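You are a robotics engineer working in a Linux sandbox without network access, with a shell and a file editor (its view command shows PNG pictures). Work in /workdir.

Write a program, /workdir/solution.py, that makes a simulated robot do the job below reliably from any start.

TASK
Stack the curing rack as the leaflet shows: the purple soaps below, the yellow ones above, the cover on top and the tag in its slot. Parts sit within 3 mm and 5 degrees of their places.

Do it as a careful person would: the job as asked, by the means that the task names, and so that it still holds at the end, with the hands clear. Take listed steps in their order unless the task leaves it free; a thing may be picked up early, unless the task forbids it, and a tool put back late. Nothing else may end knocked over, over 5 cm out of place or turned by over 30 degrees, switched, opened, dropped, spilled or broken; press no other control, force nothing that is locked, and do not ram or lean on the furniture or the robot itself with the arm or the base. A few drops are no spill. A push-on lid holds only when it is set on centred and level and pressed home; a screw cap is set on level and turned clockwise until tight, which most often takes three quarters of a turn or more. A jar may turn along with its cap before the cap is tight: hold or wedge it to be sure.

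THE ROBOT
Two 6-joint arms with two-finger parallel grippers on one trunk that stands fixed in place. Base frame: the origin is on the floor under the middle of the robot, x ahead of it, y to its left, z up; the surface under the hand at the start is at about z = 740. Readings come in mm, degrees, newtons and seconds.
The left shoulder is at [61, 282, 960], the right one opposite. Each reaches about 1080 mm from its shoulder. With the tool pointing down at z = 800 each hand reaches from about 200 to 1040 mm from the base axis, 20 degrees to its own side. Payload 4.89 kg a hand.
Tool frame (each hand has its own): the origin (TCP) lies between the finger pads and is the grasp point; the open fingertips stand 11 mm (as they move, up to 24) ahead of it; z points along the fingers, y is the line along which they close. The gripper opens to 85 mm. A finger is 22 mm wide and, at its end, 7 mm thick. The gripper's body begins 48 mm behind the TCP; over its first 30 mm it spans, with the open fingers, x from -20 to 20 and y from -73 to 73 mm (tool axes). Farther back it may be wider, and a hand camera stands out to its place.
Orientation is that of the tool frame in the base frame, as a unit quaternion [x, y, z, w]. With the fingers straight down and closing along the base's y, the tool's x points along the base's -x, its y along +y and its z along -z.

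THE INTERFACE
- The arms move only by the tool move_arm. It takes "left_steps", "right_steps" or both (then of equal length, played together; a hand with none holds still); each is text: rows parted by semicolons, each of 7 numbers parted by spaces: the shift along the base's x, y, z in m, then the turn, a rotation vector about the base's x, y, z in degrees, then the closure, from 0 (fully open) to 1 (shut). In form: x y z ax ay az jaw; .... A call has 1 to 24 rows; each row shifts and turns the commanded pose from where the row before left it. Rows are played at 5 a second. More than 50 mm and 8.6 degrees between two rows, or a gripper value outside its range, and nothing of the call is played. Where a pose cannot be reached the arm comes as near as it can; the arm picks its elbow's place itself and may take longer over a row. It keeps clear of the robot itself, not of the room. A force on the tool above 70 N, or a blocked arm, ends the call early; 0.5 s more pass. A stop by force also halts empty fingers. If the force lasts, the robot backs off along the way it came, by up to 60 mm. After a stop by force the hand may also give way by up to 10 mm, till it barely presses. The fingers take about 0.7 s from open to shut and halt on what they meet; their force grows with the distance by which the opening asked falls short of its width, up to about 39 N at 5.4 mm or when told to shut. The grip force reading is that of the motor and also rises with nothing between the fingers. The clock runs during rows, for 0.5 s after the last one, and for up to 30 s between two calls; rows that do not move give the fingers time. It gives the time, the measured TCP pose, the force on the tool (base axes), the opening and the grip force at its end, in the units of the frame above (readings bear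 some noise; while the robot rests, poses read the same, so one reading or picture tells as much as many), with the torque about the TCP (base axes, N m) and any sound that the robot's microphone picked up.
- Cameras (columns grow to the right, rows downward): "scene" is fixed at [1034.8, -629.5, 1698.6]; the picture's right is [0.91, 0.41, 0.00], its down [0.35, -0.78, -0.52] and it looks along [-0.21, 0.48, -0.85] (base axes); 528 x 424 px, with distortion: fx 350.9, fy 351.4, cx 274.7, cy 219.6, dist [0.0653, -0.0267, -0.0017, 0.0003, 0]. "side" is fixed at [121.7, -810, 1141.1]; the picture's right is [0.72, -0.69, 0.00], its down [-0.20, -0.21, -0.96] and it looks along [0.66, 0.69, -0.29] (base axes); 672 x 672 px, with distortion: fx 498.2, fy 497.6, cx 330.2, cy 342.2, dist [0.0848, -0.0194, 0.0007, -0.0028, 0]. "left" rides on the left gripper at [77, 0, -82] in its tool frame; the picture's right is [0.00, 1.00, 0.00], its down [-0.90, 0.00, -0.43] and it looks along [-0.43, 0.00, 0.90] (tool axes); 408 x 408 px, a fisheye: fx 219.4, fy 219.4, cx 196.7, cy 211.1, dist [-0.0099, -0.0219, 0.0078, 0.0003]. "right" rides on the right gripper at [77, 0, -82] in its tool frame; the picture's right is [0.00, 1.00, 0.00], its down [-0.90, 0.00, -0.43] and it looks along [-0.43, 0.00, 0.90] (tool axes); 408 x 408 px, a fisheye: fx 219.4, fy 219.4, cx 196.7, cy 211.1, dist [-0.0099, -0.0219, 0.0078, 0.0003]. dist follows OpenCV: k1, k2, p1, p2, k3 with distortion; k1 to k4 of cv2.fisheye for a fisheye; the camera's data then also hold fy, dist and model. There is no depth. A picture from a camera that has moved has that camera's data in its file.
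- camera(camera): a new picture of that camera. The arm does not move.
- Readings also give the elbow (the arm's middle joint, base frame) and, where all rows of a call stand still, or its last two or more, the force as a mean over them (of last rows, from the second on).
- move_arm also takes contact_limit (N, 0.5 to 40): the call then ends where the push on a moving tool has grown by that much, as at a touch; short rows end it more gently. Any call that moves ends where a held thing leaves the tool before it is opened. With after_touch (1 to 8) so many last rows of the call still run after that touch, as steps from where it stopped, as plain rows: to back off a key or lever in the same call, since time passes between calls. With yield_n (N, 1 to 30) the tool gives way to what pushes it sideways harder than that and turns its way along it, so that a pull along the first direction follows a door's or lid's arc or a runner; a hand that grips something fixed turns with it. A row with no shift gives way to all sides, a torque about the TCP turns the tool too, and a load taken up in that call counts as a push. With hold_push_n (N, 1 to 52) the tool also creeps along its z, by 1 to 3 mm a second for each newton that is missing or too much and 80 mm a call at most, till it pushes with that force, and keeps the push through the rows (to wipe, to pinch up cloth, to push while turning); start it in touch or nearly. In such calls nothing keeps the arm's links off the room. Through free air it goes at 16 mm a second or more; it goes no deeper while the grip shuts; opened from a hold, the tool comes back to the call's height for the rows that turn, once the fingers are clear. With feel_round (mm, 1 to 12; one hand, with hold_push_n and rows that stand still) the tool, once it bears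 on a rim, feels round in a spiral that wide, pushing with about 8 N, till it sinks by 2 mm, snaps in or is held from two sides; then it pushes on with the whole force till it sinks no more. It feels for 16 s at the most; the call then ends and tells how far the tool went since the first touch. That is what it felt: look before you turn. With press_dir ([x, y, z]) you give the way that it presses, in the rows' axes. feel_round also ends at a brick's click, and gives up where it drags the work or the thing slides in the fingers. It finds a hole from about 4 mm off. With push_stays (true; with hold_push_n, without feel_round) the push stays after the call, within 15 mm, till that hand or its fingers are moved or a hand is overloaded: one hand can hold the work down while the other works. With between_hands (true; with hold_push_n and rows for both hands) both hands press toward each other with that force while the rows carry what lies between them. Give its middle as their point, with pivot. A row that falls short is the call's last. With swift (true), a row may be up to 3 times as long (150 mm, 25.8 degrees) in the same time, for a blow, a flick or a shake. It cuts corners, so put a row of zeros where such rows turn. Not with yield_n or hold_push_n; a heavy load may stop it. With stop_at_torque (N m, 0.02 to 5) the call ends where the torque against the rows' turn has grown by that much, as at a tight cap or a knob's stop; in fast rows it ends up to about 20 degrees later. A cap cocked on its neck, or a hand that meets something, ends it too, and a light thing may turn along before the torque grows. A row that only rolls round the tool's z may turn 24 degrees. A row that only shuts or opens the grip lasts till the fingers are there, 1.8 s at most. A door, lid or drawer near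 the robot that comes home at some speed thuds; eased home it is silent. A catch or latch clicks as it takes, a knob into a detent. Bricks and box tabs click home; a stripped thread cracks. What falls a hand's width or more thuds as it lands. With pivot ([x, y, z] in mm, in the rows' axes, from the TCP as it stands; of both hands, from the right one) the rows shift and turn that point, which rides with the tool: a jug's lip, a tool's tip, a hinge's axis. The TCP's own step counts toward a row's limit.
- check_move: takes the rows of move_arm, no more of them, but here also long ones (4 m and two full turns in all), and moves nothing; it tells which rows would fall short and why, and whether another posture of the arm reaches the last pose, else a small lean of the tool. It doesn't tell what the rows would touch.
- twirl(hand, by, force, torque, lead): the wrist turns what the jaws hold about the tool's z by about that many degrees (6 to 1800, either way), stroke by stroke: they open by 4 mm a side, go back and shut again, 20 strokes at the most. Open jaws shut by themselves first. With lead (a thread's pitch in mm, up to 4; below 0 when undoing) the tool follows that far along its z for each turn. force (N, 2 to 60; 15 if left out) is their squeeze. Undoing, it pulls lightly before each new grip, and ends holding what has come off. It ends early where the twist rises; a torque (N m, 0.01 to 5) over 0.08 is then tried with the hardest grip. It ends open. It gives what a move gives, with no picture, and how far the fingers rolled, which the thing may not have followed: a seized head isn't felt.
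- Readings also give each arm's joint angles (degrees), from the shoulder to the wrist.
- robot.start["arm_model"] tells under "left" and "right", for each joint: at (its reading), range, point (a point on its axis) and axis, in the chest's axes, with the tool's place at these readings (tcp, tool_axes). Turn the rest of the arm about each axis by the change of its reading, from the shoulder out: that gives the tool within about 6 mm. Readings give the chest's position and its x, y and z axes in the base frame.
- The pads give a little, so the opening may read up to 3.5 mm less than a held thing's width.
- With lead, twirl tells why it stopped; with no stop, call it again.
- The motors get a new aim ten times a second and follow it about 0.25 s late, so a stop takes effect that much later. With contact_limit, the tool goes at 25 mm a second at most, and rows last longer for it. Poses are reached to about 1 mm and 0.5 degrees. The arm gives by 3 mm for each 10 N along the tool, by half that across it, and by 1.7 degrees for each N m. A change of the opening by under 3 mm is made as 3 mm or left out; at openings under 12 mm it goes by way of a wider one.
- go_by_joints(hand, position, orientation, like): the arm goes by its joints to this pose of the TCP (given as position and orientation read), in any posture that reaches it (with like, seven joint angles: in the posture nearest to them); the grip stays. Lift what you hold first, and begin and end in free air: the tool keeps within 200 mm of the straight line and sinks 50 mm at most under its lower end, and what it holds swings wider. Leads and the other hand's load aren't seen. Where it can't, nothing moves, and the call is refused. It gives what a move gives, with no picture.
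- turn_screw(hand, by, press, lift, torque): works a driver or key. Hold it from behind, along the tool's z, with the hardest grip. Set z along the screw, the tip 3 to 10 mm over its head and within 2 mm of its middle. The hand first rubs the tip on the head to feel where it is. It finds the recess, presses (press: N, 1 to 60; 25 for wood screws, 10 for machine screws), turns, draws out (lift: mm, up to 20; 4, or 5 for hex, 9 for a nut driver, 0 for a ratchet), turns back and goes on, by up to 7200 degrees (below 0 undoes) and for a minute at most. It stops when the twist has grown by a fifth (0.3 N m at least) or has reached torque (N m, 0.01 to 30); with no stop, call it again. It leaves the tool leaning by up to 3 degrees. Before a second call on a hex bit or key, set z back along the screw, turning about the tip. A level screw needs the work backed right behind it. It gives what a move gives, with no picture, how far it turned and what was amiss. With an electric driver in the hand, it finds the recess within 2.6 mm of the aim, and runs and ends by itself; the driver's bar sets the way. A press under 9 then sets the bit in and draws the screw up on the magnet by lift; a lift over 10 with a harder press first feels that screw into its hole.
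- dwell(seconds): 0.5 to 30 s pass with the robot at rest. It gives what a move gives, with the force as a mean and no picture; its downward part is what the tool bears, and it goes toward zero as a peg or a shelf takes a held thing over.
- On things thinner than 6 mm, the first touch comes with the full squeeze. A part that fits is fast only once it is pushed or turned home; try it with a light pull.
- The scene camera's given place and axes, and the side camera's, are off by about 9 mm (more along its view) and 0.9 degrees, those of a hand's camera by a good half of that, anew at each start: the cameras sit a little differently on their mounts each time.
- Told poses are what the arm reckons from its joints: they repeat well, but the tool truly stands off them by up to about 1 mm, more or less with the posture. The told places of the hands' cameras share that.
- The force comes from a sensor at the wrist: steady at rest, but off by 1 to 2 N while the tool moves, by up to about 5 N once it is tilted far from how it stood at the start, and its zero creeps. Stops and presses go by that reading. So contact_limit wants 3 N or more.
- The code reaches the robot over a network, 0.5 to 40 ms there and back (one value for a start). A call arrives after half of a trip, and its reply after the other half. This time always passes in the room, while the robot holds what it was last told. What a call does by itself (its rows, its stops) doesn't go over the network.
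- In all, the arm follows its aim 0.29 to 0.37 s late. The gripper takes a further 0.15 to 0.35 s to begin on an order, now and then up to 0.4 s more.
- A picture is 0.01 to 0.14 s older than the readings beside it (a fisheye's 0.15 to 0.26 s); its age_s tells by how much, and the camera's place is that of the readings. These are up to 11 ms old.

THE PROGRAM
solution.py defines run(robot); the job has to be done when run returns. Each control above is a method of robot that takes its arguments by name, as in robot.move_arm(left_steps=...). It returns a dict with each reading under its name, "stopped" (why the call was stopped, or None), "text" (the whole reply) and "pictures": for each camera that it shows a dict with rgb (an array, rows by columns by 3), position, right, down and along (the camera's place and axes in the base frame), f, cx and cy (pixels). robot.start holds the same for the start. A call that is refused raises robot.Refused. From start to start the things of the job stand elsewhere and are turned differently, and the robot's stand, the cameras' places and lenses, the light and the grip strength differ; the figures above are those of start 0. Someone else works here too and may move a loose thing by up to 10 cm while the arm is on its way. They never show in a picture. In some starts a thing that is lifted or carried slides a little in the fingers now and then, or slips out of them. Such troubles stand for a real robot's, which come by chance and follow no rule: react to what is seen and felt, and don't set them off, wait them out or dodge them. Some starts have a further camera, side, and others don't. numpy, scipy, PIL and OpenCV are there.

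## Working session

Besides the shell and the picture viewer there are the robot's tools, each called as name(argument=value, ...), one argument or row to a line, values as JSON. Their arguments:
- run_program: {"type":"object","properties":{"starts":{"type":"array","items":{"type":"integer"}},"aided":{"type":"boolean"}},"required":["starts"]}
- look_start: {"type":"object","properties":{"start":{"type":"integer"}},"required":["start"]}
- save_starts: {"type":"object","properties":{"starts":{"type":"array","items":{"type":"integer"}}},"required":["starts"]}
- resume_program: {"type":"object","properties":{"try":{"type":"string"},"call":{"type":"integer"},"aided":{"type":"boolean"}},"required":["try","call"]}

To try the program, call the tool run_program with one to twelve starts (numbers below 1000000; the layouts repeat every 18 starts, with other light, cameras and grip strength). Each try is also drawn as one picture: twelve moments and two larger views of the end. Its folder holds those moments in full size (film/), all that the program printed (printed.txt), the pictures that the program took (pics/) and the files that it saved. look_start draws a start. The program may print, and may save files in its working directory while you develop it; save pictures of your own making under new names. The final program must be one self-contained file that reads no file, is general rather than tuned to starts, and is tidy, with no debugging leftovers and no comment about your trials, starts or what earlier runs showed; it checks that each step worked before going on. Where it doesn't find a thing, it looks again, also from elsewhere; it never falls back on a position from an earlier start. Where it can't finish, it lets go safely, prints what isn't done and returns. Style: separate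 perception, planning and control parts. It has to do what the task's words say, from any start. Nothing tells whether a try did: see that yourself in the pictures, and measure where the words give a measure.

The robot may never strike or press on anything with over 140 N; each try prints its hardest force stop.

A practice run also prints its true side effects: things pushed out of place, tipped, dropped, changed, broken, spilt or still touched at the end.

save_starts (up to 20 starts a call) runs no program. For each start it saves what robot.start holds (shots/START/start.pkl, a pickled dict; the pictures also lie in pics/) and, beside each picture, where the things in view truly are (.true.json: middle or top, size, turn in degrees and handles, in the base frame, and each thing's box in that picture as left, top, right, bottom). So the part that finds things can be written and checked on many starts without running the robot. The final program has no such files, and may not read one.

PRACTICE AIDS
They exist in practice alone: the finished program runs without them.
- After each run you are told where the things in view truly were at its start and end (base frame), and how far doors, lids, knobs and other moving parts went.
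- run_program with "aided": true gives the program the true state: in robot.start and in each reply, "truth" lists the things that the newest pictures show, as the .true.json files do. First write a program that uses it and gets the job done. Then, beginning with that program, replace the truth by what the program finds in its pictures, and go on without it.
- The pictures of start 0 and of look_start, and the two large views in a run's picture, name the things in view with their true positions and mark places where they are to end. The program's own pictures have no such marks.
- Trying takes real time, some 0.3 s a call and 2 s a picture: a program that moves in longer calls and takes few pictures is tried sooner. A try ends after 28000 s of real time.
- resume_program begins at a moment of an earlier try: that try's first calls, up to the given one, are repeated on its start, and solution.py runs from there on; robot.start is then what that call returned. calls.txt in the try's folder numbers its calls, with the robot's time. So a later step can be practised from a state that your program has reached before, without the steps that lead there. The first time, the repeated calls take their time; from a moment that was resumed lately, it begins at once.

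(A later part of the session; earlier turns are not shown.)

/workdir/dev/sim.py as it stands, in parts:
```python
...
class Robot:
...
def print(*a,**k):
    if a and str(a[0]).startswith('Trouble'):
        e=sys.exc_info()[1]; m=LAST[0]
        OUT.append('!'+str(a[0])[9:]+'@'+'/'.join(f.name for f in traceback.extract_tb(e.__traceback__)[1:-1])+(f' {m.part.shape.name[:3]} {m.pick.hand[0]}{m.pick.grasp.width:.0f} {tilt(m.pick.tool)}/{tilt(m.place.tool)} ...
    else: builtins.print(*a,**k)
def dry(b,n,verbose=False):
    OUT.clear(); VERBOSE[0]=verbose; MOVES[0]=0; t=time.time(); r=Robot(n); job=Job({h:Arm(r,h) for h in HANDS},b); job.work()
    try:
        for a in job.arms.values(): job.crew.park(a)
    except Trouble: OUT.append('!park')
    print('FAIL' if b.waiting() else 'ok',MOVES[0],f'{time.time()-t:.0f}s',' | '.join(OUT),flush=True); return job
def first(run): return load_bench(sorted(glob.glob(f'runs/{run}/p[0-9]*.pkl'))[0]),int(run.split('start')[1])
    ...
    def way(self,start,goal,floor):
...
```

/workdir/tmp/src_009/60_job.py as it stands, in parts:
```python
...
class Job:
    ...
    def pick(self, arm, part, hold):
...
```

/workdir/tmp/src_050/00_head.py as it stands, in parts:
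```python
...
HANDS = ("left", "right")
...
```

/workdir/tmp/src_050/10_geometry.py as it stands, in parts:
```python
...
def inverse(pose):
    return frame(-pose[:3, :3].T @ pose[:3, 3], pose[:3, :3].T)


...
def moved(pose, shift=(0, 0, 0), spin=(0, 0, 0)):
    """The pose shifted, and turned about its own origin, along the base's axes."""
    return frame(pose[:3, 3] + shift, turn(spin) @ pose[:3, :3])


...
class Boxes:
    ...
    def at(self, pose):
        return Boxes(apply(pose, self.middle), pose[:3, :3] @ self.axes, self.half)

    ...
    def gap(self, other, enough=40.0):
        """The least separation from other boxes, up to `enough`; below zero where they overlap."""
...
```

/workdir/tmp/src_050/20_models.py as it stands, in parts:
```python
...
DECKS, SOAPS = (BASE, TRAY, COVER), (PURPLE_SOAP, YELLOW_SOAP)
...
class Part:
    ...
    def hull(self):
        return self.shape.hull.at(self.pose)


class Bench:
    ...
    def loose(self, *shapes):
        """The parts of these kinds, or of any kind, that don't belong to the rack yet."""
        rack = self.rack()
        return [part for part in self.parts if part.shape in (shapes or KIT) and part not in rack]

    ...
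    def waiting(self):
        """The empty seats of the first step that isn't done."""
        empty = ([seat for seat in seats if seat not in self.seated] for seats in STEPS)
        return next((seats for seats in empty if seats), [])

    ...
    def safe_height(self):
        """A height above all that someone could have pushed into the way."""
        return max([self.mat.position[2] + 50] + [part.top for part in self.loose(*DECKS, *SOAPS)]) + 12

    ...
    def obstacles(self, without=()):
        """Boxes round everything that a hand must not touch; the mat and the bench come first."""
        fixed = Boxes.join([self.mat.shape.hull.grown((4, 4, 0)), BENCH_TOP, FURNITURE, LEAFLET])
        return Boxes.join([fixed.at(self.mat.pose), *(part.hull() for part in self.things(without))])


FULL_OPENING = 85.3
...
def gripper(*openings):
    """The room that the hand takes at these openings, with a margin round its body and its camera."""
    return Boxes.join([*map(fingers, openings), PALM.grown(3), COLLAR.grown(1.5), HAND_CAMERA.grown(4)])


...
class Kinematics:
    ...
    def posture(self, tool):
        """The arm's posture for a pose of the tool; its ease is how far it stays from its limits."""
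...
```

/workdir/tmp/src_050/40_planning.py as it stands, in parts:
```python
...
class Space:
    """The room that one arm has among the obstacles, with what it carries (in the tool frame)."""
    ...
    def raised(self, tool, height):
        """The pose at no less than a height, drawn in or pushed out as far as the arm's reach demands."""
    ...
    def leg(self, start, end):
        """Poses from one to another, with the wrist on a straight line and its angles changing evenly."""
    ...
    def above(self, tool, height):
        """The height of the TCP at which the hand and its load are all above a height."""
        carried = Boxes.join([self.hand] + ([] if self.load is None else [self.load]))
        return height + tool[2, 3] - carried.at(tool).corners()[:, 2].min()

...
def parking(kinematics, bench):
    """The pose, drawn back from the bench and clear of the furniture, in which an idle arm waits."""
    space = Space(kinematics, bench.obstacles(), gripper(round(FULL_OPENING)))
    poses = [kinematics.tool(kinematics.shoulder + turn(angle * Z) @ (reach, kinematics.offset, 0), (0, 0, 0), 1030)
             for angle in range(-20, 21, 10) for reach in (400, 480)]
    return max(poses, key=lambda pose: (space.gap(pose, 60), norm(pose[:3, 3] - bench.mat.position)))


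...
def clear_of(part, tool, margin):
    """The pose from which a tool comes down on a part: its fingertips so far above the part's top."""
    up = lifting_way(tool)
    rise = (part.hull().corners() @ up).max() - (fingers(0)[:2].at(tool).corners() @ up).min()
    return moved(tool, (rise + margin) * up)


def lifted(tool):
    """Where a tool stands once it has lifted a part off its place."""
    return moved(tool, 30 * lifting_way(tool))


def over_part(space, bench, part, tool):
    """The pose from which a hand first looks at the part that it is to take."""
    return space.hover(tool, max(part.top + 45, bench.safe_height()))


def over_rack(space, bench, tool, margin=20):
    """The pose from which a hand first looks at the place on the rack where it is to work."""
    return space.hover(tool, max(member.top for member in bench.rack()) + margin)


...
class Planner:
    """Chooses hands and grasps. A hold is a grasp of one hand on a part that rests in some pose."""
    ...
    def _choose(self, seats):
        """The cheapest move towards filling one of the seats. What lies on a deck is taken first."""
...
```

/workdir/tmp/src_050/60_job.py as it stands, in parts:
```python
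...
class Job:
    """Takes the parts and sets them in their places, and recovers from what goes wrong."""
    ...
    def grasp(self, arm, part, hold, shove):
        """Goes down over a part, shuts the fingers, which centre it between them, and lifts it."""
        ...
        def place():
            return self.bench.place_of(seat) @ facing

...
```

```bash
cd /workdir && sed -n 1,399p src/20_models.py
```

```text
# ======================================================================================
# Models: the parts of the kit, the gripper and the arm
# ======================================================================================

RED, TEAL, PURPLE, YELLOW, GREEN, WOOD, CLOTH, DARK = range(8)

BENCH_HEIGHT = 740.0
MAT_THICKNESS = 9.0
MAT_HALF = (170.0, 430.0)
HOLES = [(x, y) for x in (54.0, -54.0) for y in (118.0, -118.0)]
BAYS = (-72.3, -24.1, 24.1, 72.3)
DECK_THICKNESS, BAY_DEPTH = 24.0, 12.0
SLOT_X, SLOT_FLOOR, SLOT_DEPTH, SLOT_RIM = -60.2, 16.0, 14.0, 6.0
POST_BODY, PIN_LENGTH = 70.0, 11.0
HALF_TURNS = [frame(rotation=turn(180 * axis)) for axis in (X, Y, Z)]


def span(x, y, z):
    """The span of a box; a single number stands for that much to either side."""
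    return [edge for side in (x, y, z) for edge in (sorted(side) if np.ndim(side) else (-side, side))]


class Shape:
    """How a kind of part is made, which poses of it look alike, and how it can rest."""

    def __init__(self, name, pieces, hull, alike=(), stances=(np.eye(3),), rounding=0.0):
        self.name, self.rounding = name, rounding
        self.boxes = Boxes.spanning([piece[1] for piece in pieces])
        self.colours = np.array([piece[0] for piece in pieces])
        self.round = np.array([len(piece) > 2 for piece in pieces])
        self.hull = Boxes.spanning(hull)
        self.alike = [np.eye(4), *alike]
        self.stances = [frame(-apply(frame(rotation=r), self.hull.corners())[:, 2].min() * Z, r)
                        for r in stances]
        self.size = np.ptp(self.hull.corners(), axis=0)
        self.edges = self._edges()
        self.key = self.colours.min()
        self.inside, self.beside, self.skin = self._marks()
        self.normals = unit(np.stack([self._outside(self.skin + 0.01 * axis) - self._outside(self.skin)
                                      for axis in (X, Y, Z)], 1))

    def _outside(self, points):
        """How far points lie outside the pieces of the part's tell-tale colour."""
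        boxes, rods = self.boxes[self.colours == self.key], self.round[self.colours == self.key]
        offsets = np.abs(points[:, None] - boxes.middle)
        offsets[:, rods, 0] = norm(offsets[:, rods, :2])
        return (offsets - boxes.half).max(2).min(1)

    def _marks(self):
        """Points just inside the pieces of the tell-tale colour, points just beside them, and points on them."""
        corners = self.boxes[self.colours == self.key].grown(9).corners()
        points = np.random.default_rng(0).uniform(corners.min(0), corners.max(0), (20000, 3))
        outside = self._outside(points)
        return [points[(outside > low) & (outside < high)][:count]
                for low, high, count in ((-6, -0.5, 200), (3.5, 9, 200), (-0.5, 0.5, 400))]

    def _edges(self):
        """Points on the edges, each with the edge's direction: an array (n, 2, 3)."""
        found = []
        step = 2.0 if self.size.max() < 100 else 4.0
        for middle, half, is_rod in zip(self.boxes.middle, self.boxes.half, self.round):
            if is_rod:
                for angle in np.radians(np.arange(0, 360, 15)):
                    out = np.array([np.cos(angle), np.sin(angle), 0.0])
                    found += [(middle + half[0] * out + end * half[2] * Z, np.cross(Z, out))
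                              for end in ((1, -1) if half[2] > 1 else (1,))]
                continue
            for axis, first, second in itertools.product(range(3), (-1, 1), (-1, 1)):
                count = int((2 * half[axis] - 2) / step)
                for along in (np.arange(count) - (count - 1) / 2) * step / half[axis]:
                    found.append((middle + half * np.roll((along, first, second), axis), np.eye(3)[axis]))
        return np.array(found)

    def outline(self, eye):
        """The edges, and the sides of the rods, as seen from a point in the part's own frame."""
        found = [self.edges]
        for middle, half in zip(self.boxes.middle[self.round], self.boxes.half[self.round]):
            towards = (eye - middle) * (1, 1, 0)
            if half[2] > 1 and norm(towards) > half[0]:
                heights = np.arange(1.5 - half[2], half[2] - 1, 2.0)[:, None] * Z
                for side in (-1, 1):
                    out = turn(side * np.degrees(np.arccos(half[0] / norm(towards))) * Z) @ unit(towards)
                    points = middle + half[0] * out + heights
                    found.append(np.stack([points, np.tile(Z, (len(points), 1))], 1))
        return np.concatenate(found)

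    def rounded(self, outline, eye):
        """Where the points of an outline appear, for a single block whose edges are rounded."""
        points = outline[:, 0]
        if not self.rounding:
            return points
        outward = np.sign(points) * (1 - outline[:, 1])
        facing = outward * (eye - points)
        crease = (facing >= 0).all(1, keepdims=True)
        weights = np.where(crease, 1.0, np.abs(facing).sum(1, keepdims=True) - np.abs(facing))
        return points + self.rounding * (unit(outward * weights) - outward)


def end_bars(foot):
    top = foot + DECK_THICKNESS
    bars = [(WOOD, span(67, (106 * s, 130 * s), (foot, top))) for s in (-1, 1)]
    return bars + [(DARK, span((x - 5.5, x + 5.5), (y - 5.5, y + 5.5), (top - 0.1, top + 0.02)), "rod")
                   for x, y in HOLES]


def deck(foot):
    """The pieces and the hull of a frame with four bays, its underside at that height."""
    pieces, hull = end_bars(foot), []
    for s in (-1, 1):
        pieces += [(WOOD, span((43.5 * s, 51.5 * s), 106, (foot, foot + 21))),
                   (WOOD, span((26 * s, 43.5 * s), 106, (foot, foot + BAY_DEPTH)))]
        pieces += [(RED, span((26 * s, 43.5 * s), (y - 9.5, y + 9.5), (foot + BAY_DEPTH, foot + 20)))
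                   for y in 48.2 * np.arange(-2, 3)]
        hull += [span(67, (106 * s, 130 * s), (0, foot + DECK_THICKNESS)),
                 span((26 * s, 51.5 * s), 106, (foot, foot + 21))]
    return pieces, hull


def base_shape():
    pieces, hull = deck(10)
    pieces += [(RED, span(67, (106 * s, 130 * s), (0, 10))) for s in (-1, 1)]
    pieces += [(RED, span(x, 44.8, (10, 30))) for x in ((-68.8, SLOT_X - 2.5), (SLOT_X + 2.5, -51.5))]
    pieces += [(RED, span((SLOT_X - 2.5, SLOT_X + 2.5), (38.2 * s, 44.8 * s), (10, 30))) for s in (-1, 1)]
    pieces += [(DARK, span((SLOT_X - 2.5, SLOT_X + 2.5), 38.2, (10, SLOT_FLOOR)))]
    return Shape("base", pieces, hull + [span((-69, -51), 45, (10, 30))])


def cover_shape():
    handle = span(9, 39.5, (26, 49.5))
    pieces = end_bars(0) + [(WOOD, span((54 * s, 67 * s), 106, (10, 24))) for s in (-1, 1)]
    pieces += [(CLOTH, span(54, 106, (22.5, 23.5))), (RED, span(9.5, 106.5, (23.5, 26))), (RED, handle)]
    return Shape("cover", pieces, [span(67, 130, (0, 26)), handle], HALF_TURNS[2:])


def soap_shape(name, colour):
    return Shape(name, [(colour, span(40, 13, 29))], [span(40, 13, 29)], HALF_TURNS,
                 [np.eye(3), turn(90 * X), turn(90 * Y)], rounding=2.5)


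def post_shape():
    end = POST_BODY / 2
    body = span(10, 10, end)
    pins = [span(5, 5, (end * s, (end + PIN_LENGTH) * s)) for s in (-1, 1)]
    seen = [body] + [span(5, 5, (end * s, (end + PIN_LENGTH - 2) * s)) for s in (-1, 1)]
    return Shape("post", [(RED, piece, "rod") for piece in seen], [body] + pins, HALF_TURNS[:1],
                 [np.eye(3), turn(90 * Y)])


def plain_shape(name, colour, box, *more):
    return Shape(name, [(colour, box)], [box], *more)


BASE = base_shape()
TRAY = Shape("tray", *deck(0), HALF_TURNS[2:])
COVER = cover_shape()
POST = post_shape()
PURPLE_SOAP, YELLOW_SOAP = soap_shape("purple soap", PURPLE), soap_shape("yellow soap", YELLOW)
TAG = plain_shape("tag", TEAL, span(1, 37.5, 20), (), [np.eye(3), turn(90 * Y)])
MAT = plain_shape("mat", GREEN, span(*MAT_HALF, (-MAT_THICKNESS, 0)))
WORKTOP = plain_shape("worktop", WOOD, span((-200, 215), 615, (-60, -MAT_THICKNESS)))
TAG_HOLDER = plain_shape("tag holder", WOOD, span(6, 42, (-20, -10)))
POST_HOLDER = Shape("post holder", [(WOOD, span(13, 13, (-46, -36)), "rod")], [span(13, 13, (-46, -36))])
HOLDERS, HOLDER_DEPTH = {POST: POST_HOLDER, TAG: TAG_HOLDER}, 11.0
DECKS, SOAPS = (BASE, TRAY, COVER), (PURPLE_SOAP, YELLOW_SOAP)
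KIT = {BASE: 1, TRAY: 1, COVER: 1, PURPLE_SOAP: 4, YELLOW_SOAP: 4, POST: 8, TAG: 1}


# The furniture, against the mat: the bench, the shelves at its left end, the board above its back,
# and the room in which the leaflet stands.
BENCH_TOP = Boxes.spanning([span((-212, 700), 625, (-60, -MAT_THICKNESS))])
FURNITURE = Boxes.spanning([span((-600, 800), (640, 1000), (-750, 1500)), span((290, 800), 900, (570, 700))])
LEAFLET = Boxes.spanning([span((0, 200), 290, (0, 300))]).at(frame((215, 0, -MAT_THICKNESS), turn(22 * Y)))

Seat = namedtuple("Seat", "name shape deck place depth")


def level(name, deck_shape, foot, soap, lid):
    """The steps that fill one deck: four soaps, four posts and the deck that goes onto them."""
    top = foot + DECK_THICKNESS
    return [[Seat(f"{soap.name} {n + 1}", soap, deck_shape, (0, y, foot + BAY_DEPTH + soap.size[2] / 2), BAY_DEPTH)
             for n, y in enumerate(BAYS)],
            [Seat(f"{name} post {n + 1}", POST, deck_shape, (x, y, top + POST_BODY / 2), PIN_LENGTH)
             for n, (x, y) in enumerate(HOLES)],
            [Seat(lid.name, lid, deck_shape, (0, 0, top + POST_BODY), PIN_LENGTH)]]


STEPS = [[Seat("tag", TAG, BASE, (SLOT_X, 0, SLOT_FLOOR + TAG.size[2] / 2), SLOT_DEPTH)],
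         *level("lower", BASE, 10, PURPLE_SOAP, TRAY), *level("upper", TRAY, 0, YELLOW_SOAP, COVER)]


def lies_thin(shape, pose):
    """Whether this is the tag lying flat, so that the fingertips reach its edges only by touching the bench."""
    return shape is TAG and abs(pose[2, 0]) > 0.95


class Part:
    """One thing on the bench, where it is believed to be."""

    def __init__(self, shape, pose):
        self.shape, self.pose = shape, pose

    @property
    def position(self):
        return self.pose[:3, 3]

    @property
    def top(self):
        return self.hull().corners()[:, 2].max()

    def hull(self):
        return self.shape.hull.at(self.pose)


class Bench:
    """What is believed to be on the bench: the mat, the kit's parts and the stands they came in."""

    def __init__(self, mat_pose):
        self.mat = Part(MAT, mat_pose)
        self.parts, self.stands = [], []
        self.seated = {}

    def all(self, shape):
        return [part for part in self.parts if part.shape is shape]

    @property
    def base(self):
        return next(iter(self.all(BASE)), None)

    def loose(self, *shapes):
        """The parts of these kinds, or of any kind, that don't belong to the rack yet."""
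        rack = self.rack()
        return [part for part in self.parts if part.shape in (shapes or KIT) and part not in rack]

    def lacking(self):
        """How many parts of each kind have not been found."""
        return {shape: count - len(self.all(shape)) for shape, count in KIT.items() if len(self.all(shape)) < count}

    def waiting(self):
        """The empty seats of the first step that isn't done."""
        empty = ([seat for seat in seats if seat not in self.seated] for seats in STEPS)
        return next((seats for seats in empty if seats), [])

    def open_seats(self):
        """The filled seats that nothing has been stacked over."""
        return [seat for seat in self.seated if self.deck_of(seat) is self.top_deck()]

    def deck_of(self, seat):
        return self.all(seat.deck)[0]

    def place_of(self, seat):
        return self.deck_of(seat).pose @ frame(seat.place)

    def rack(self):
        """The base and all that has been put onto it."""
        return self.all(BASE) + list(self.seated.values())

    def top_deck(self):
        return max((part for part in self.rack() if part.shape in DECKS), key=lambda part: part.position[2])

    def forget(self, part):
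        self.parts.remove(part)
        self.seated = {seat: other for seat, other in self.seated.items() if other is not part}

    def clutter(self):
        """The loose parts that lie on a deck or lean over it."""
        def over(part, deck_):
            column = Boxes.spanning([span(51, 128, (12, 150))]).at(deck_.pose)
            return part is not deck_ and part.hull().gap(column, 1.0) < -1.0

        decks = [part for part in self.parts if part.shape in DECKS]
        return [part for part in self.loose() if any(over(part, deck_) for deck_ in decks)]

    def safe_height(self):
        """A height above all that someone could have pushed into the way."""
        return max([self.mat.position[2] + 50] + [part.top for part in self.loose(*DECKS, *SOAPS)]) + 12

    def shift(self, part, pose):
        """Corrects a part's pose; the whole rack goes with one of its decks."""
        together = self.rack() if part.shape in DECKS and part in self.rack() else [part]
        change = frame(pose[:3, 3], turn(difference(part.pose, pose)[1])) @ frame(-part.position)
        for member in together:
            member.pose = change @ member.pose

    def things(self, without=()):
        return [part for part in self.parts + self.stands if part not in without]

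    def obstacles(self, without=()):
        """Boxes round everything that a hand must not touch; the mat and the bench come first."""
        fixed = Boxes.join([self.mat.shape.hull.grown((4, 4, 0)), BENCH_TOP, FURNITURE, LEAFLET])
        return Boxes.join([fixed.at(self.mat.pose), *(part.hull() for part in self.things(without))])


FULL_OPENING = 85.3


def fingertip(opening):
    """How far the fingertips stand ahead of the TCP; they swing forward as they close."""
    return np.sqrt(57.5 ** 2 - (opening / 2 - 5.65) ** 2) - 33.0


@functools.lru_cache(maxsize=None)
def fingers(opening):
    """The fingers and their links, in the tool frame; the two pads come first."""
    half, tip = opening / 2, fingertip(opening)
    pads = [span(11, (half * s, (half + 7.5) * s), (tip - 38, tip)) for s in (-1, 1)]
    joints = [span(13.5, ((half + 1) * s, (half + out) * s), (tip - back, tip - front))
              for s in (-1, 1) for out, front, back in ((15, 30, 50), (31, 42, 58))]
    links = []
    for s in (-1, 1):
        knuckle, elbow = (0, (half + 7.5) * s, tip - 44.5), (0, (half + 25.5) * s, tip - 51)
        crank = (0, (62.3 - (42.65 - half) ** 2 / 330) * s, -80 + (42.65 - half) * 0.5)
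        links += [Boxes.bar((0, 13.2 * s, -77.5), knuckle, X, 19.5, 6.5), Boxes.bar(crank, elbow, X, 19.5, 8),
                  Boxes.bar((0, 30 * s, -83.5), crank, X, 14, 10)]
    return Boxes.join([Boxes.spanning(pads + joints), *links])


PALM = Boxes.spanning([span(20, 42, (-85, -63)), span(38, 42, (-150, -78))])
COLLAR = Boxes.join(Boxes.spanning([span(55, 23, (-185, -83))]).at(frame(rotation=turn(45 * n * Z))) for n in range(4))
CAMERA_ON_TOOL = frame((77, 0, -82), turn(-25.4 * Y) @ turn(90 * Z))
HAND_CAMERA = Boxes.join([Boxes.spanning([span(24, 24, (-28, 4))]).at(CAMERA_ON_TOOL),
                          Boxes.spanning([span((38, 90), 14, (-135, -100))])])


@functools.lru_cache(maxsize=None)
def gripper(*openings):
    """The room that the hand takes at these openings, with a margin round its body and its camera."""
    return Boxes.join([*map(fingers, openings), PALM.grown(3), COLLAR.grown(1.5), HAND_CAMERA.grown(4)])


POINTING_DOWN = np.diag([-1.0, 1.0, -1.0])
Posture = namedtuple("Posture", "wrist angles ease joints")


class Kinematics:
    """One arm, elbow up. Its wrist angles are pitch, lean and roll against the arm's own plane."""

    LEAST_BEND, MOST_BEND = 12.0, 146.0
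    LEAST_RADIUS = 200.0  # of the wrist, from the axis about which the whole arm swings
    LOWEST_ANGLES, HIGHEST_ANGLES = (-55.0, -62.0, -162.0), (95.0, 62.0, 162.0)

    def __init__(self, model, chest):
        points, axes = apply(chest, model["point"]), np.array(model["axis"]) @ chest[:3, :3].T
        tcp, pointing = apply(chest, model["tcp"]), chest[:3, :3] @ np.array(model["tool_axes"])[:, 2]
        across = axes[1]
        self.shoulder = points[0]
        self.upper_arm = norm(np.cross(points[3] - points[1], across))
        self.forearm = norm(np.cross(points[4] - points[3], across))
        self.tool_length = (tcp - points[5]) @ pointing
        wrist = tcp - self.tool_length * pointing
        self.offset = (wrist - self.shoulder) @ across
        self.wrist_length = norm(np.cross(wrist - points[4], across))

    def _plane(self, wrist):
        """The turn of the arm's plane about the vertical, for a place of the wrist."""
        out = wrist - self.shoulder
        return turn((heading(out) - np.degrees(np.arcsin(np.clip(self.offset / norm(out[:2]), -1, 1)))) * Z)

    def posture(self, tool):
        """The arm's posture for a pose of the tool; its ease is how far it stays from its limits."""
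        wrist = tool[:3, 3] - self.tool_length * tool[:3, 2]
        plane = self._plane(wrist)
        own = plane.T @ tool[:3, :3] @ POINTING_DOWN
        angles = np.degrees([-np.arctan2(own[0, 2], own[2, 2]), -np.arcsin(np.clip(own[1, 2], -1, 1)),
                             np.arctan2(own[1, 0], own[1, 1])])
        across, outward = plane[:, 1], unit(plane @ (own[2, 2], 0, -own[0, 2]))
        knuckle = wrist - self.wrist_length * outward
        end = knuckle - self.offset * across
        reach = norm(end - self.shoulder)
        cosine = (reach ** 2 - self.upper_arm ** 2 - self.forearm ** 2) / (2 * self.upper_arm * self.forearm)
        bend = np.degrees(np.arccos(np.clip(cosine, -1, 1)))
        rise = np.degrees(np.arcsin(np.clip(self.forearm * np.sin(np.radians(bend)) / reach, -1, 1)))
        elbow = self.shoulder + self.upper_arm * turn(-rise * across) @ unit(end - self.shoulder)
        ease = min(0.55 * (bend - self.LEAST_BEND), self.MOST_BEND - bend,
                   0.3 * (norm((wrist - self.shoulder)[:2]) - self.LEAST_RADIUS),
                   *(angles - self.LOWEST_ANGLES), *(self.HIGHEST_ANGLES - angles))
        return Posture(wrist, angles, ease, (elbow, end, knuckle, across, outward))

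    def links(self, tool, posture):
        """Boxes round the arm's links."""
        elbow, end, knuckle, across, outward = posture.joints
        inward = np.sign(self.offset) * across
        bars = [(tool[:3, 3] - 150 * tool[:3, 2], posture.wrist - 62 * tool[:3, 2], outward, 44, 44),
                (knuckle - 62 * outward, posture.wrist, across, 44, 44),
                (end - 55 * inward, knuckle, outward, 46, 46),
                (elbow, end, across, 55, 50),
                (self.shoulder + 138 * inward, elbow + 138 * inward, across, 70, 60)]
        return Boxes.join(Boxes.bar(*bar) for bar in bars)

    def body(self, tool, opening=FULL_OPENING):
        """Boxes round the arm and its hand, with the berth that the other arm has to give them."""
        return Boxes.join([self.links(tool, self.posture(tool)), gripper(round(opening)).at(tool)]).grown(15)

    def tool(self, wrist, angles, height):
        """The pose of the tool with the wrist over a place and the TCP at a height."""
        pitch, lean, roll = angles
        axes = self._plane(wrist) @ turn(-pitch * Y) @ turn(lean * X) @ turn(roll * Z) @ POINTING_DOWN
        return frame((*(wrist + self.tool_length * axes[:, 2])[:2], height), axes)
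```

```bash
cd /workdir && cat src/50_control.py; ls runs | tail -40; ls runs/058_start405 | head -20
```

```text
# ======================================================================================
# Control: one arm's motions and pictures
# ======================================================================================

class Arm:
    """Moves one hand, keeps track of its commanded pose and takes its pictures."""

    MOST_ROWS = 24

    def __init__(self, robot, hand):
        self.robot, self.hand, self.readings = robot, hand, robot.start
        chest = frame(robot.start["chest position"], np.array(robot.start["chest axes"], float).T)
        self.kinematics = Kinematics(robot.start["arm_model"][hand], chest)
        self.mount = Mount()
        self.aim = self.tool
        self.closure = float(np.clip(1 - self.opening / FULL_OPENING, 0, 1))
        self.load, self.grip = None, None

    def reading(self, name):
        return np.array(self.readings[f"{self.hand}_{name}"], float)

    @property
    def tool(self):
        return frame(self.reading("position"), Rotation.from_quat(self.reading("orientation")).as_matrix())

    @property
    def opening(self):
        return float(self.reading("grip_width"))

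    @property
    def shut(self):
        """Whether the fingers have closed on nothing."""
        return self.opening < 0.8

    def carry(self, part):
        """From now on the part goes with the hand, as it lies in it now."""
        self.load, self.grip = part, None if part is None else inverse(self.tool) @ part.pose

    def play(self, poses, **options):
        """Plays a row for each pose, more for a long step. Returns why the robot stopped early, or None."""
        marks = []
        for last, pose in zip([self.aim] + poses, poses):
            shift, spin = difference(last, pose)
            count = 1 + int(max(norm(shift) / 48, norm(spin) / 8.4))
            marks += [between(last, pose, (n + 1) / count) for n in range(count)]
        for first in range(0, len(marks), self.MOST_ROWS):
            rows, aim = [], self.aim
            for mark in marks[first:first + self.MOST_ROWS]:
                shift, spin = difference(aim, mark)
                shift, spin = shift.round(1), spin.round(2)  # as finely as the robot takes them
                rows.append(" ".join(f"{value:.4f}" for value in (*shift / 1000, *spin, self.closure)))
                aim = moved(aim, shift, spin)
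            try:
                self.readings = self.robot.move_arm(**{f"{self.hand}_steps": ";".join(rows)}, **options)
            except self.robot.Refused as refusal:
                raise Trouble(f"a move of the {self.hand} arm was refused: {refusal}")
            shift, spin = difference(aim, self.tool)
            stopped = self.readings["stopped"] or ("it fell short" if norm(shift) > 8 or norm(spin) > 4 else None)
            self.aim = self.tool if stopped else aim
            if self.load is not None:
                self.load.pose = self.tool @ self.grip
                if self.shut:
                    raise Trouble(f"the {self.load.shape.name} slipped out of the fingers")
            if stopped:
                return stopped
        return None

    def follow(self, legs):
        """Travels along legs of closely spaced poses, easing in and out of each."""
        poses, last = [], self.aim
        for leg in legs:
            marks = [last] + leg
            count = int(np.ceil(len(leg) * (0.85 if self.load is None else 1.2))) + 1
            for share in np.linspace(0, 1, count + 1)[1:]:
                along = len(leg) * (1 - np.cos(np.pi * share)) / 2
                n = min(int(along), len(leg) - 1)
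                poses.append(between(marks[n], marks[n + 1], along - n))
            last = leg[-1]
            poses.append(last)
        return self.play(poses + [last] * 2)

    def slide(self, goal, step=12.0, limit=None):
        """Goes straight to a pose, so many mm a row; with a limit it stops at a touch of that force."""
        shift, spin = difference(self.aim, goal)
        count = max(1, int(np.ceil(max(norm(shift) / step, norm(spin) / 3))))
        poses = [between(self.aim, goal, share) for share in np.linspace(0, 1, count + 1)[1:]]
        return self.play(poses + [goal] * 2, **({} if limit is None else {"contact_limit": limit}))

    def trim(self, goal):
        """Takes out what the arm has fallen short of a pose."""
        shift, spin = difference(self.tool, goal)
        if norm(shift) > 0.35 or norm(spin) > 0.25:
            self.play([moved(self.aim, shift, spin)] * 3)

    def set_opening(self, opening):
        self.closure = float(np.clip((FULL_OPENING - opening) / 85.6, 0, 1)) if opening > 0 else 1.0
        self.play([self.aim] * 5)

    def holding_at(self, pose, shift=(0, 0, 0)):
        """The pose of the tool that brings its load to a pose, or to a shift from there."""
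        return moved(pose, shift) @ inverse(self.grip)

    def view(self):
        picture = self.robot.camera(camera=self.hand)["pictures"][self.hand]
        return View(picture, self.mount, self.tool, self.opening)


class Crew:
    """Gets the two arms about among the things on the bench."""

    def __init__(self, arms, bench):
        self.arms, self.bench = arms, bench

    def other(self, arm):
        return next(other for other in self.arms.values() if other is not arm)

    def nearer(self, point):
        return min(self.arms.values(), key=lambda arm: norm((arm.kinematics.shoulder - point)[:2]))

    def space(self, arm):
        other = self.other(arm)
        obstacles = Boxes.join([self.bench.obstacles([arm.load]), other.kinematics.body(other.tool, other.opening)])
        load = None if arm.load is None else arm.load.shape.hull.at(arm.grip)
        return Space(arm.kinematics, obstacles, gripper(round(arm.opening)), load)

    def way(self, arm, goal):
        """The legs of a free way to a pose, if need be by the arm's parking pose; None where there is none."""
        space, floor = self.space(arm), self.bench.safe_height()
        legs = space.way(arm.aim, goal, floor)
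        if legs is None:
            home = parking(arm.kinematics, self.bench)
            out, back = space.way(arm.aim, home, floor), space.way(home, goal, floor)
            legs = None if out is None or back is None else out + back
        return legs

    def travel(self, arm, goal, legs=None):
        legs = legs or self.way(arm, goal)
        if legs is None:
            raise Trouble(f"the {arm.hand} arm has no free way")
        stopped = arm.follow(legs) if legs else None
        if stopped:
            raise Trouble(f"the {arm.hand} arm was stopped on its way: {stopped}")

    @staticmethod
    def slide(arm, goal, **options):
        stopped = arm.slide(goal, **options)
        if stopped:
            raise Trouble(f"the {arm.hand} hand was stopped: {stopped}")

    def withdraw(self, arm):
        """Lifts a hand out from between the things."""
        space, up = self.space(arm), lifting_way(arm.aim)
        least = space.above(arm.aim, self.bench.safe_height() + 20) - arm.aim[2, 3]
        rises = (rise for rise in range(0, 150, 10) if rise >= least and space.gap(moved(arm.aim, rise * up)) >= 15)
        rise = next(rises, 100)
        if rise:
            arm.slide(moved(arm.aim, rise * up), step=8)

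    def make_room(self):
        """Backs the hands away from the furniture and from each other, where they stand close."""
        for arm in self.arms.values():
            leg = self.space(arm).way_out(arm.aim)
            if leg:
                self.travel(arm, leg[-1], [leg])

    def park(self, arm):
        pose = parking(arm.kinematics, self.bench)
        if max(map(norm, difference(arm.aim, pose))) > 10:
            self.travel(arm, pose)

    def look(self, arm, eye, target, **options):
        """A view of a target from about a place, or None where the arm has no such viewpoint."""
        pose = viewpoint(self.space(arm), arm.aim, eye, target, **options)
        legs = None if pose is None else self.way(arm, pose)
        if legs is None:
            return None
        self.travel(arm, pose, legs)
        return arm.view()


047_start231
047_start236
048_start222
048_start228
048_start229
048_start230
048_start232
048_start233
048_start234
048_start235
048_start236
049_start300
049_start301
049_start302
049_start303
049_start304
049_start305
049_start306
049_start307
049_start308
049_start309
057_start1100
057_start2037
057_start3029
057_start308
057_start310
057_start311
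057_start312
057_start313
057_start314
058_start396
058_start397
058_start398
058_start399
058_start400
058_start401
058_start402
058_start403
058_start404
058_start405
calls.txt
film
film.png
pics
printed.txt
solution.py
```

View /workdir/runs/058_start405/film.png

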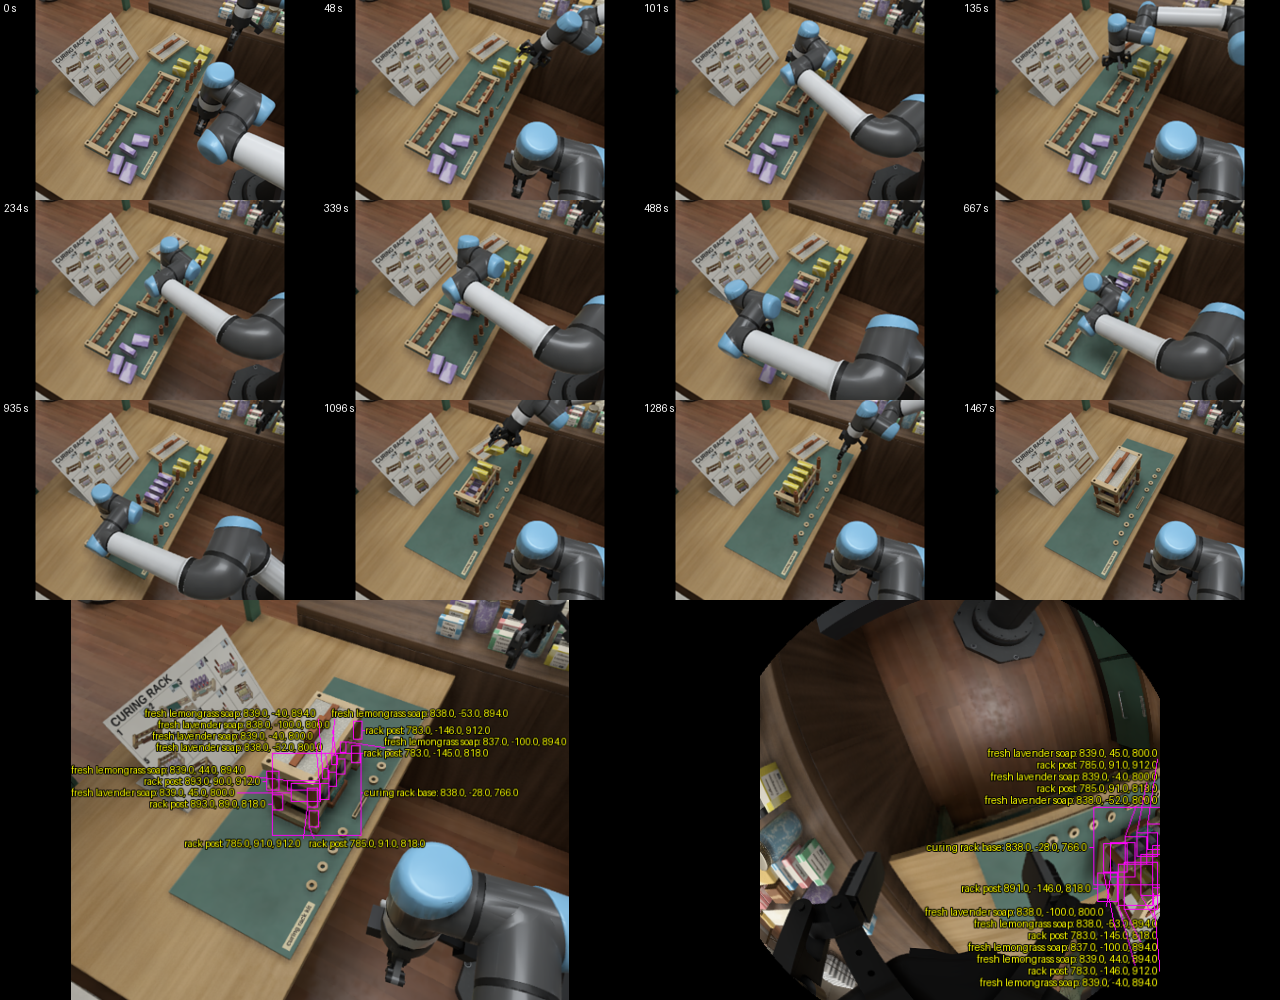

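```bash
cd /workdir && cat runs/058_start405/printed.txt; ls shots/9/pics; ls runs | grep -E "start(9|27|45|63|117|207|225|297|315|405)$"; cat dev/ed.py; cat dev/tail.py | head -120
```

```text
Trouble: no purple soap can be brought to its place.
The rack is stacked.
000_left.json
000_left.png
000_left.true.json
000_right.json
000_right.png
000_right.true.json
000_scene.json
000_scene.png
000_scene.true.json
000_side.json
000_side.png
000_side.true.json
022_start27
025_start45
030_start63
031_start63
032_start63
033_start63
034_start63
035_start207
037_start207
047_start225
058_start405
def sub(path, old, new, count=1):
    path={'G':'src/10_geometry.py','M':'src/20_models.py','P':'src/30_perception.py','L':'src/40_planning.py','C':'src/50_control.py','J':'src/60_job.py','T':'dev/tail.py'}.get(path,path)
    s=open(path).read(); assert s.count(old)==1 or (count>1 and old in s), (path, s.count(old), old[:60]); open(path,'w').write(s.replace(old,new,count))
def block(path, start, end, new):
    path={'G':'src/10_geometry.py','M':'src/20_models.py','P':'src/30_perception.py','L':'src/40_planning.py','C':'src/50_control.py','J':'src/60_job.py','T':'dev/tail.py'}.get(path,path)
    s=open(path).read(); a=s.index(start); b=s.index(end,a) if end else len(s); open(path,'w').write(s[:a]+new+s[b:])


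# ---- dev logging ----
import pickle as _pk, time as _tm, sys as _sys, traceback as _tb, builtins as _bi
np.set_printoptions(suppress=True,precision=2,linewidth=200)
_n=[len(__import__('glob').glob('v*.pkl'))]; _calls=[0]; _t0=_tm.time(); _deep=[0]
def _log(*a):
    with open('log.txt','a') as f: _bi.print(*a,file=f)
def print(*a):
    _bi.print(f'[{_calls[0]}]',*a); _log(f'!!! [{_calls[0]}]',*a)
def _v(self):
    reply = self.robot.camera(camera=self.hand); picture=reply["pictures"][self.hand]; _calls[0]+=1
    _pk.dump(dict(truth=reply.get('truth'),picture=picture,hand=self.hand,tool=self.tool,opening=self.opening,mount=self.mount.error.copy(),clock=self.readings['clock']),open(f'v{_n[0]:03d}.pkl','wb'))
    v=View(picture, self.mount, self.tool, self.opening); v.n=_n[0]; _n[0]+=1
    return v
Arm.view=_v
_sight=sight; _k=[0]
def sight(part,views,others,spread,axes=np.eye(3)):
    r=_sight(part,views,others,spread,axes); d=difference(part.pose,r.pose)
    if len(views)==1 and not _deep[0]:
        view=views[0]
        _log(f'     v{view.n} {part.shape.name}: e{r.edges:.2f} c{r.colour:.2f} n{r.count}',axes.T@d[0],axes.T@d[1])
        _pk.dump(dict(part=(part.shape.name,part.pose,r.pose),things=[(p.shape.name,p.pose) for p in others if p is not part],spread=spread,axes=axes),open(f's{view.n:03d}_{part.shape.name.split()[0]}.pkl','wb'))
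    return r
_sih=sight_in_hand
def sight_in_hand(part,view,others):
    r=_sih(part,view,others); d=difference(part.pose,r.pose); axes=view.tool[:3,:3]
    _log(f'     v{view.n} hand {part.shape.name}: e{r.edges:.2f} c{r.colour:.2f} n{r.count}','' if r.pose is part.pose else f'SLID {axes.T@d[0]} {axes.T@d[1]}')
    _pk.dump(dict(part=(part.shape.name,part.pose,r.pose),things=[(p.shape.name,p.pose) for p in others if p is not part],axes=axes),open(f's{view.n:03d}_hand.pkl','wb'))
    return r
_gone=gone
def gone(part,views,others):
    on,b=colour_shown(part,views,others); l=np.mean(on or [0])-np.mean(b or [0])
    if len(on)>=80 and l<0.5: _log(f'     gone? v{views[0].n} {part.shape.name} {part.position.round()} n{len(on)} l{l:.2f}')
    return _gone(part,views,others)
def _dump(bench,name):
    inv={id(p):s.name for s,p in bench.seated.items()}
    _pk.dump(dict(mat=bench.mat.pose,parts=[(p.shape.name,p.pose,inv.get(id(p))) for p in bench.parts],stands=[(p.shape.name,p.pose) for p in bench.stands]),open(name,'wb'))
_ts=take_stock
def take_stock(bench,views):
    before={id(p):(p,p.pose) for p in bench.parts}; _dump(bench,f'b{views[0].n:03d}_before.pkl')
    _deep[0]+=1; _ts(bench,views); _deep[0]-=1
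    _dump(bench,f'b{views[0].n:03d}_after.pkl')
    _log(f'stock [{_calls[0]}] v{views[0].n}-{views[-1].n} lacking',{s.name:c for s,c in bench.lacking().items()},'stands',len(bench.stands))
    if before:
        for p,pose in before.values():
            if p not in bench.parts: _log('   lost',p.shape.name,pose[:3,3].round())
            elif norm(p.position-pose[:3,3])>3: _log('   shifted',p.shape.name,pose[:3,3].round(),(p.position-pose[:3,3]).round(1))
        for p in bench.parts:
            if id(p) not in before: _log('   new',p.shape.name,p.position.round(),p.pose[2,:3])
_st=search_tumbled
def search_tumbled(shape,bench,views):
    t=_tm.process_time(); p=_st(shape,bench,views); _log('   tumbled',shape.name,p and (p.position.round(),p.pose[2,:3]),f'cpu{_tm.process_time()-t:.0f}'); return p
_rs=review_seats
def review_seats(bench,views,seats):
    _dump(bench,f'r{views[0].n:03d}.pkl'); line=[]
    for seat in seats:
        part=bench.seated[seat]; sh=best_views(part,views); s=_sight(part,sh,bench.things(),(3,)*6); line.append(f'{seat.name[:1]}{seat.name[-1]} e{s.edges:.2f} c{s.colour:.2f} n{s.count} %.1f/%.1f'%misfit(part,s.pose))
    _deep[0]+=1; r=_rs(bench,views,seats); _deep[0]-=1
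    _log(f'review v{views[0].n}',[s.name for s in r],' | '.join(line)); return r
_cal=calibrate
def calibrate(mount,part,views):
    r=_cal(mount,part,views); _log('calibrated',round(r,2),len(views),mount.error); return r
_nm=Planner.next_move
def _next(self,seats):
    t=_tm.process_time(); _dump(self.bench,f'p{_n[0]:03d}.pkl'); m=_nm(self,seats)
    if m: _log(f'move [{_calls[0]}] t{_tm.time()-_t0:.0f}',m.part.shape.name,m.part.position.round(),m.seat and m.seat.name,m.pick.hand,m.pick.grasp.width,m.pick.tool[:3,2],m.place.tool[:3,2],f'cpu{_tm.process_time()-t:.0f}')
    return m
Planner.next_move=_next
_lower=Job.lower
def _lo(self,arm,pose,depth,offsets,leeway):
    for o in offsets:
        _h[0]=None; r=_lower(self,arm,pose,depth,[o],leeway); _log('   lower',o.round(1),r,'at',None if _h[0] is None else _h[0][0]-pose[:3,3],_h[0] and _h[0][1],'w',arm.opening)
        if r: return True
    return False
Job.lower=_lo
_h=[None]; _slide=Arm.slide
def _sl(self,goal,step=12.0,limit=None):
    r=_slide(self,goal,step,limit)
    if step==1.5 and self.load is not None: _h[0]=(self.load.position.copy(),self.reading('ft_force'))
    return r
Arm.slide=_sl
_fh=Job.free_hands
def _free(self):
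    _dump(self.bench,f'f{_calls[0]:04d}.pkl')
    for a in self.arms.values(): _log('   hand',a.hand,a.tool[:3,3].round(1),a.tool[:3,2],a.tool[:3,1],a.opening,a.load and a.load.shape.name)
    _pk.dump({h:(a.tool,a.opening,a.grip) for h,a in self.arms.items()},open(f'h{_calls[0]:04d}.pkl','wb'))
    _fh(self)
Job.free_hands=_free
_run=run; _inj=dict(at=None,rng=None,count=0,rows=0)
_grasp=Job.grasp
def _gr(self,arm,part,hold,shove):
    if shove is not None: _log('   shove',shove.round(1))
    _inj['at']=None; _grasp(self,arm,part,hold,shove)
    if _inj['rng'] is not None:
        n=_inj.setdefault(part.shape.name,0); p=INJECT.get(part.shape.name,INJECT['*']); p=p[min(n,len(p)-1)]; _inj[part.shape.name]+=1
        if _inj['rng'].random()<p: _inj.update(at=_inj['rng'].random(),arm=arm)
Job.grasp=_gr
_follow=Arm.follow
def _fo(self,legs):
    if _inj['at'] is None or self.load is None: return _follow(self,legs)
    poses=[]; play=self.play; self.play=lambda p,**k: poses.extend(p); _follow(self,legs); del self.play
    k=min(len(poses)-3,1+int(_inj['at']*17)); _inj['at']=None; name=self.load.shape.name
    self.play(poses[:k]); c=self.closure; _log('DROP',name,'from',self.load.position.round(),'row',k,'of',len(poses))
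    self.closure=max(0,1-(self.opening+14)/85.3); self.play(poses[k:k+2]+poses[k:k+2][-1:]*4); self.closure=1.0; self.play([self.aim]*5)
    return 'dropped'
Arm.follow=_fo
INJECT=@@INJECT@@
def run(robot):
    if 'truth' in robot.start: _inj['rng']=np.random.default_rng(int(abs(robot.start['pictures']['scene']['position'][0])*1000)+INJECT.get('seed',0))
    class R:
        start=robot.start; Refused=robot.Refused
        def camera(s,**k): return robot.camera(**k)
        def move_arm(s,**k):
            r=robot.move_arm(**k); _calls[0]+=1
            if r['stopped'] and 'as much as was asked' not in r['stopped']: _log(f'   stop [{_calls[0]}]',r['stopped'][:200])
            for line in r['text'].split('\n'):
                if 'heard' in line: _log(f'   sound [{_calls[0]}]',line[line.index('heard'):][:120])
            return r
    try: _run(R())
```

```bash
cd /workdir && cat > dev/t78.py <<'EOF'
exec(open('dev/sim.py').read().split("if __name__")[0])
b,n=first('037_start207'); d=np.random.default_rng(4)
for p in b.loose(*SOAPS): p.pose=moved(p.pose,d.normal(size=3)*(.6,.6,0),d.normal()*.5*Z)
Job.PATIENCE=1.9
job=dry(b,n,True)
K={h:a.kinematics for h,a in job.arms.items()}
self=pl=Planner(b,K,list(HANDS)); seats=b.waiting()
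m=pl._choose(seats); part,pick,place,seat=m; bench=b
kinematics, home = self.kinematics[pick.hand], self.parking[pick.hand]
wide, narrow = (Space(kinematics, self.obstacles(pick.hand, []), gripper(round(opening))) for opening in (FULL_OPENING, pick.opening))
loaded = Space(kinematics, self.obstacles(pick.hand, [part]), gripper(round(pick.grasp.width)), part.shape.hull.at(inverse(pick.tool) @ part.pose))
first_, last = over_part(wide, bench, part, pick.tool), moved(place.tool, 30 * Z)
third = over_rack(loaded, bench, place.tool) if seat else last
trips = [(pick, wide, home, first_), (pick, narrow, first_, clear_of(part, pick.tool, 8)),(pick, loaded, lifted(pick.tool), home), (place, loaded, home, third), (place, loaded, third, last)]
names=['mat','bench','shelf','board','leaflet']
for i,(h,sp,s,g_) in enumerate(trips):
    w=sp.way(s,g_,bench.safe_height())
    builtins.print(i,w is not None,s[:3,3].round(),round(sp.gap(s),1),g_[:3,3].round(),round(sp.gap(g_),1))
    if w is None:
        for T in (s,g_):
            for rise in (0,30,60,90,150,240):
                U=sp.raised(T,T[2,3]+rise); gs=[Space(kinematics,sp.obstacles[i:i+1],sp.hand,sp.load).gap(U,30) for i in range(len(sp.obstacles.half))]
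                builtins.print('   ',rise,U[:3,3].round(),round(min(gs),1),np.argmin(gs),round(kinematics.posture(U).ease))
        low=max(sp.above(s,bench.safe_height()),sp.above(g_,bench.safe_height()))
        for T in sp.leg(sp.raised(s,low+60),sp.raised(g_,low+60)):
            gs=[Space(kinematics,sp.obstacles[i:i+1],sp.hand,sp.load).gap(T,30) for i in range(len(sp.obstacles.half))]
            builtins.print('  leg',T[:3,3].round(),round(min(gs),1),np.argmin(gs))
EOF
time python3 dev/t78.py
```

```text
FAIL 4 46s tag l2 7/0 | pur l26 0/0 | pur> l58 15/15 | pur l80 45/45 | b1 | !no purple soap can be brought to its place.@ | b1 | !no purple soap can be brought to its place.@
0 True [ 477.  357. 1030.] 15.0 [726. 410. 871.] 9.9
1 False [726. 410. 871.] 9.9 [725. 414. 804.] 5.4
    0 [726. 410. 871.] 9.9 2 23
    30 [726. 410. 901.] 9.9 2 23
    60 [726. 410. 931.] 9.9 2 23
    90 [726. 410. 961.] 9.9 2 24
    150 [ 726.  410. 1021.] 9.9 2 26
    240 [ 726.  410. 1111.] 9.9 2 32
    0 [725. 414. 804.] 5.4 2 25
    30 [725. 414. 834.] 5.4 2 24
    60 [725. 414. 864.] 5.4 2 23
    90 [725. 414. 894.] 5.4 2 23
    150 [725. 414. 954.] 5.4 2 23
    240 [ 725.  414. 1044.] 5.4 2 27
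  leg [725. 414. 927.] 5.4 2
2 True [726. 414. 801.] 5.9 [ 477.  357. 1030.] 15.0
3 True [ 477.  357. 1030.] 15.0 [839.   7. 906.] 15.0
4 True [839.   7. 906.] 15.0 [839.   7. 858.] 15.0
real	0m51.416s
user	0m51.512s
sys	0m0.066s
```

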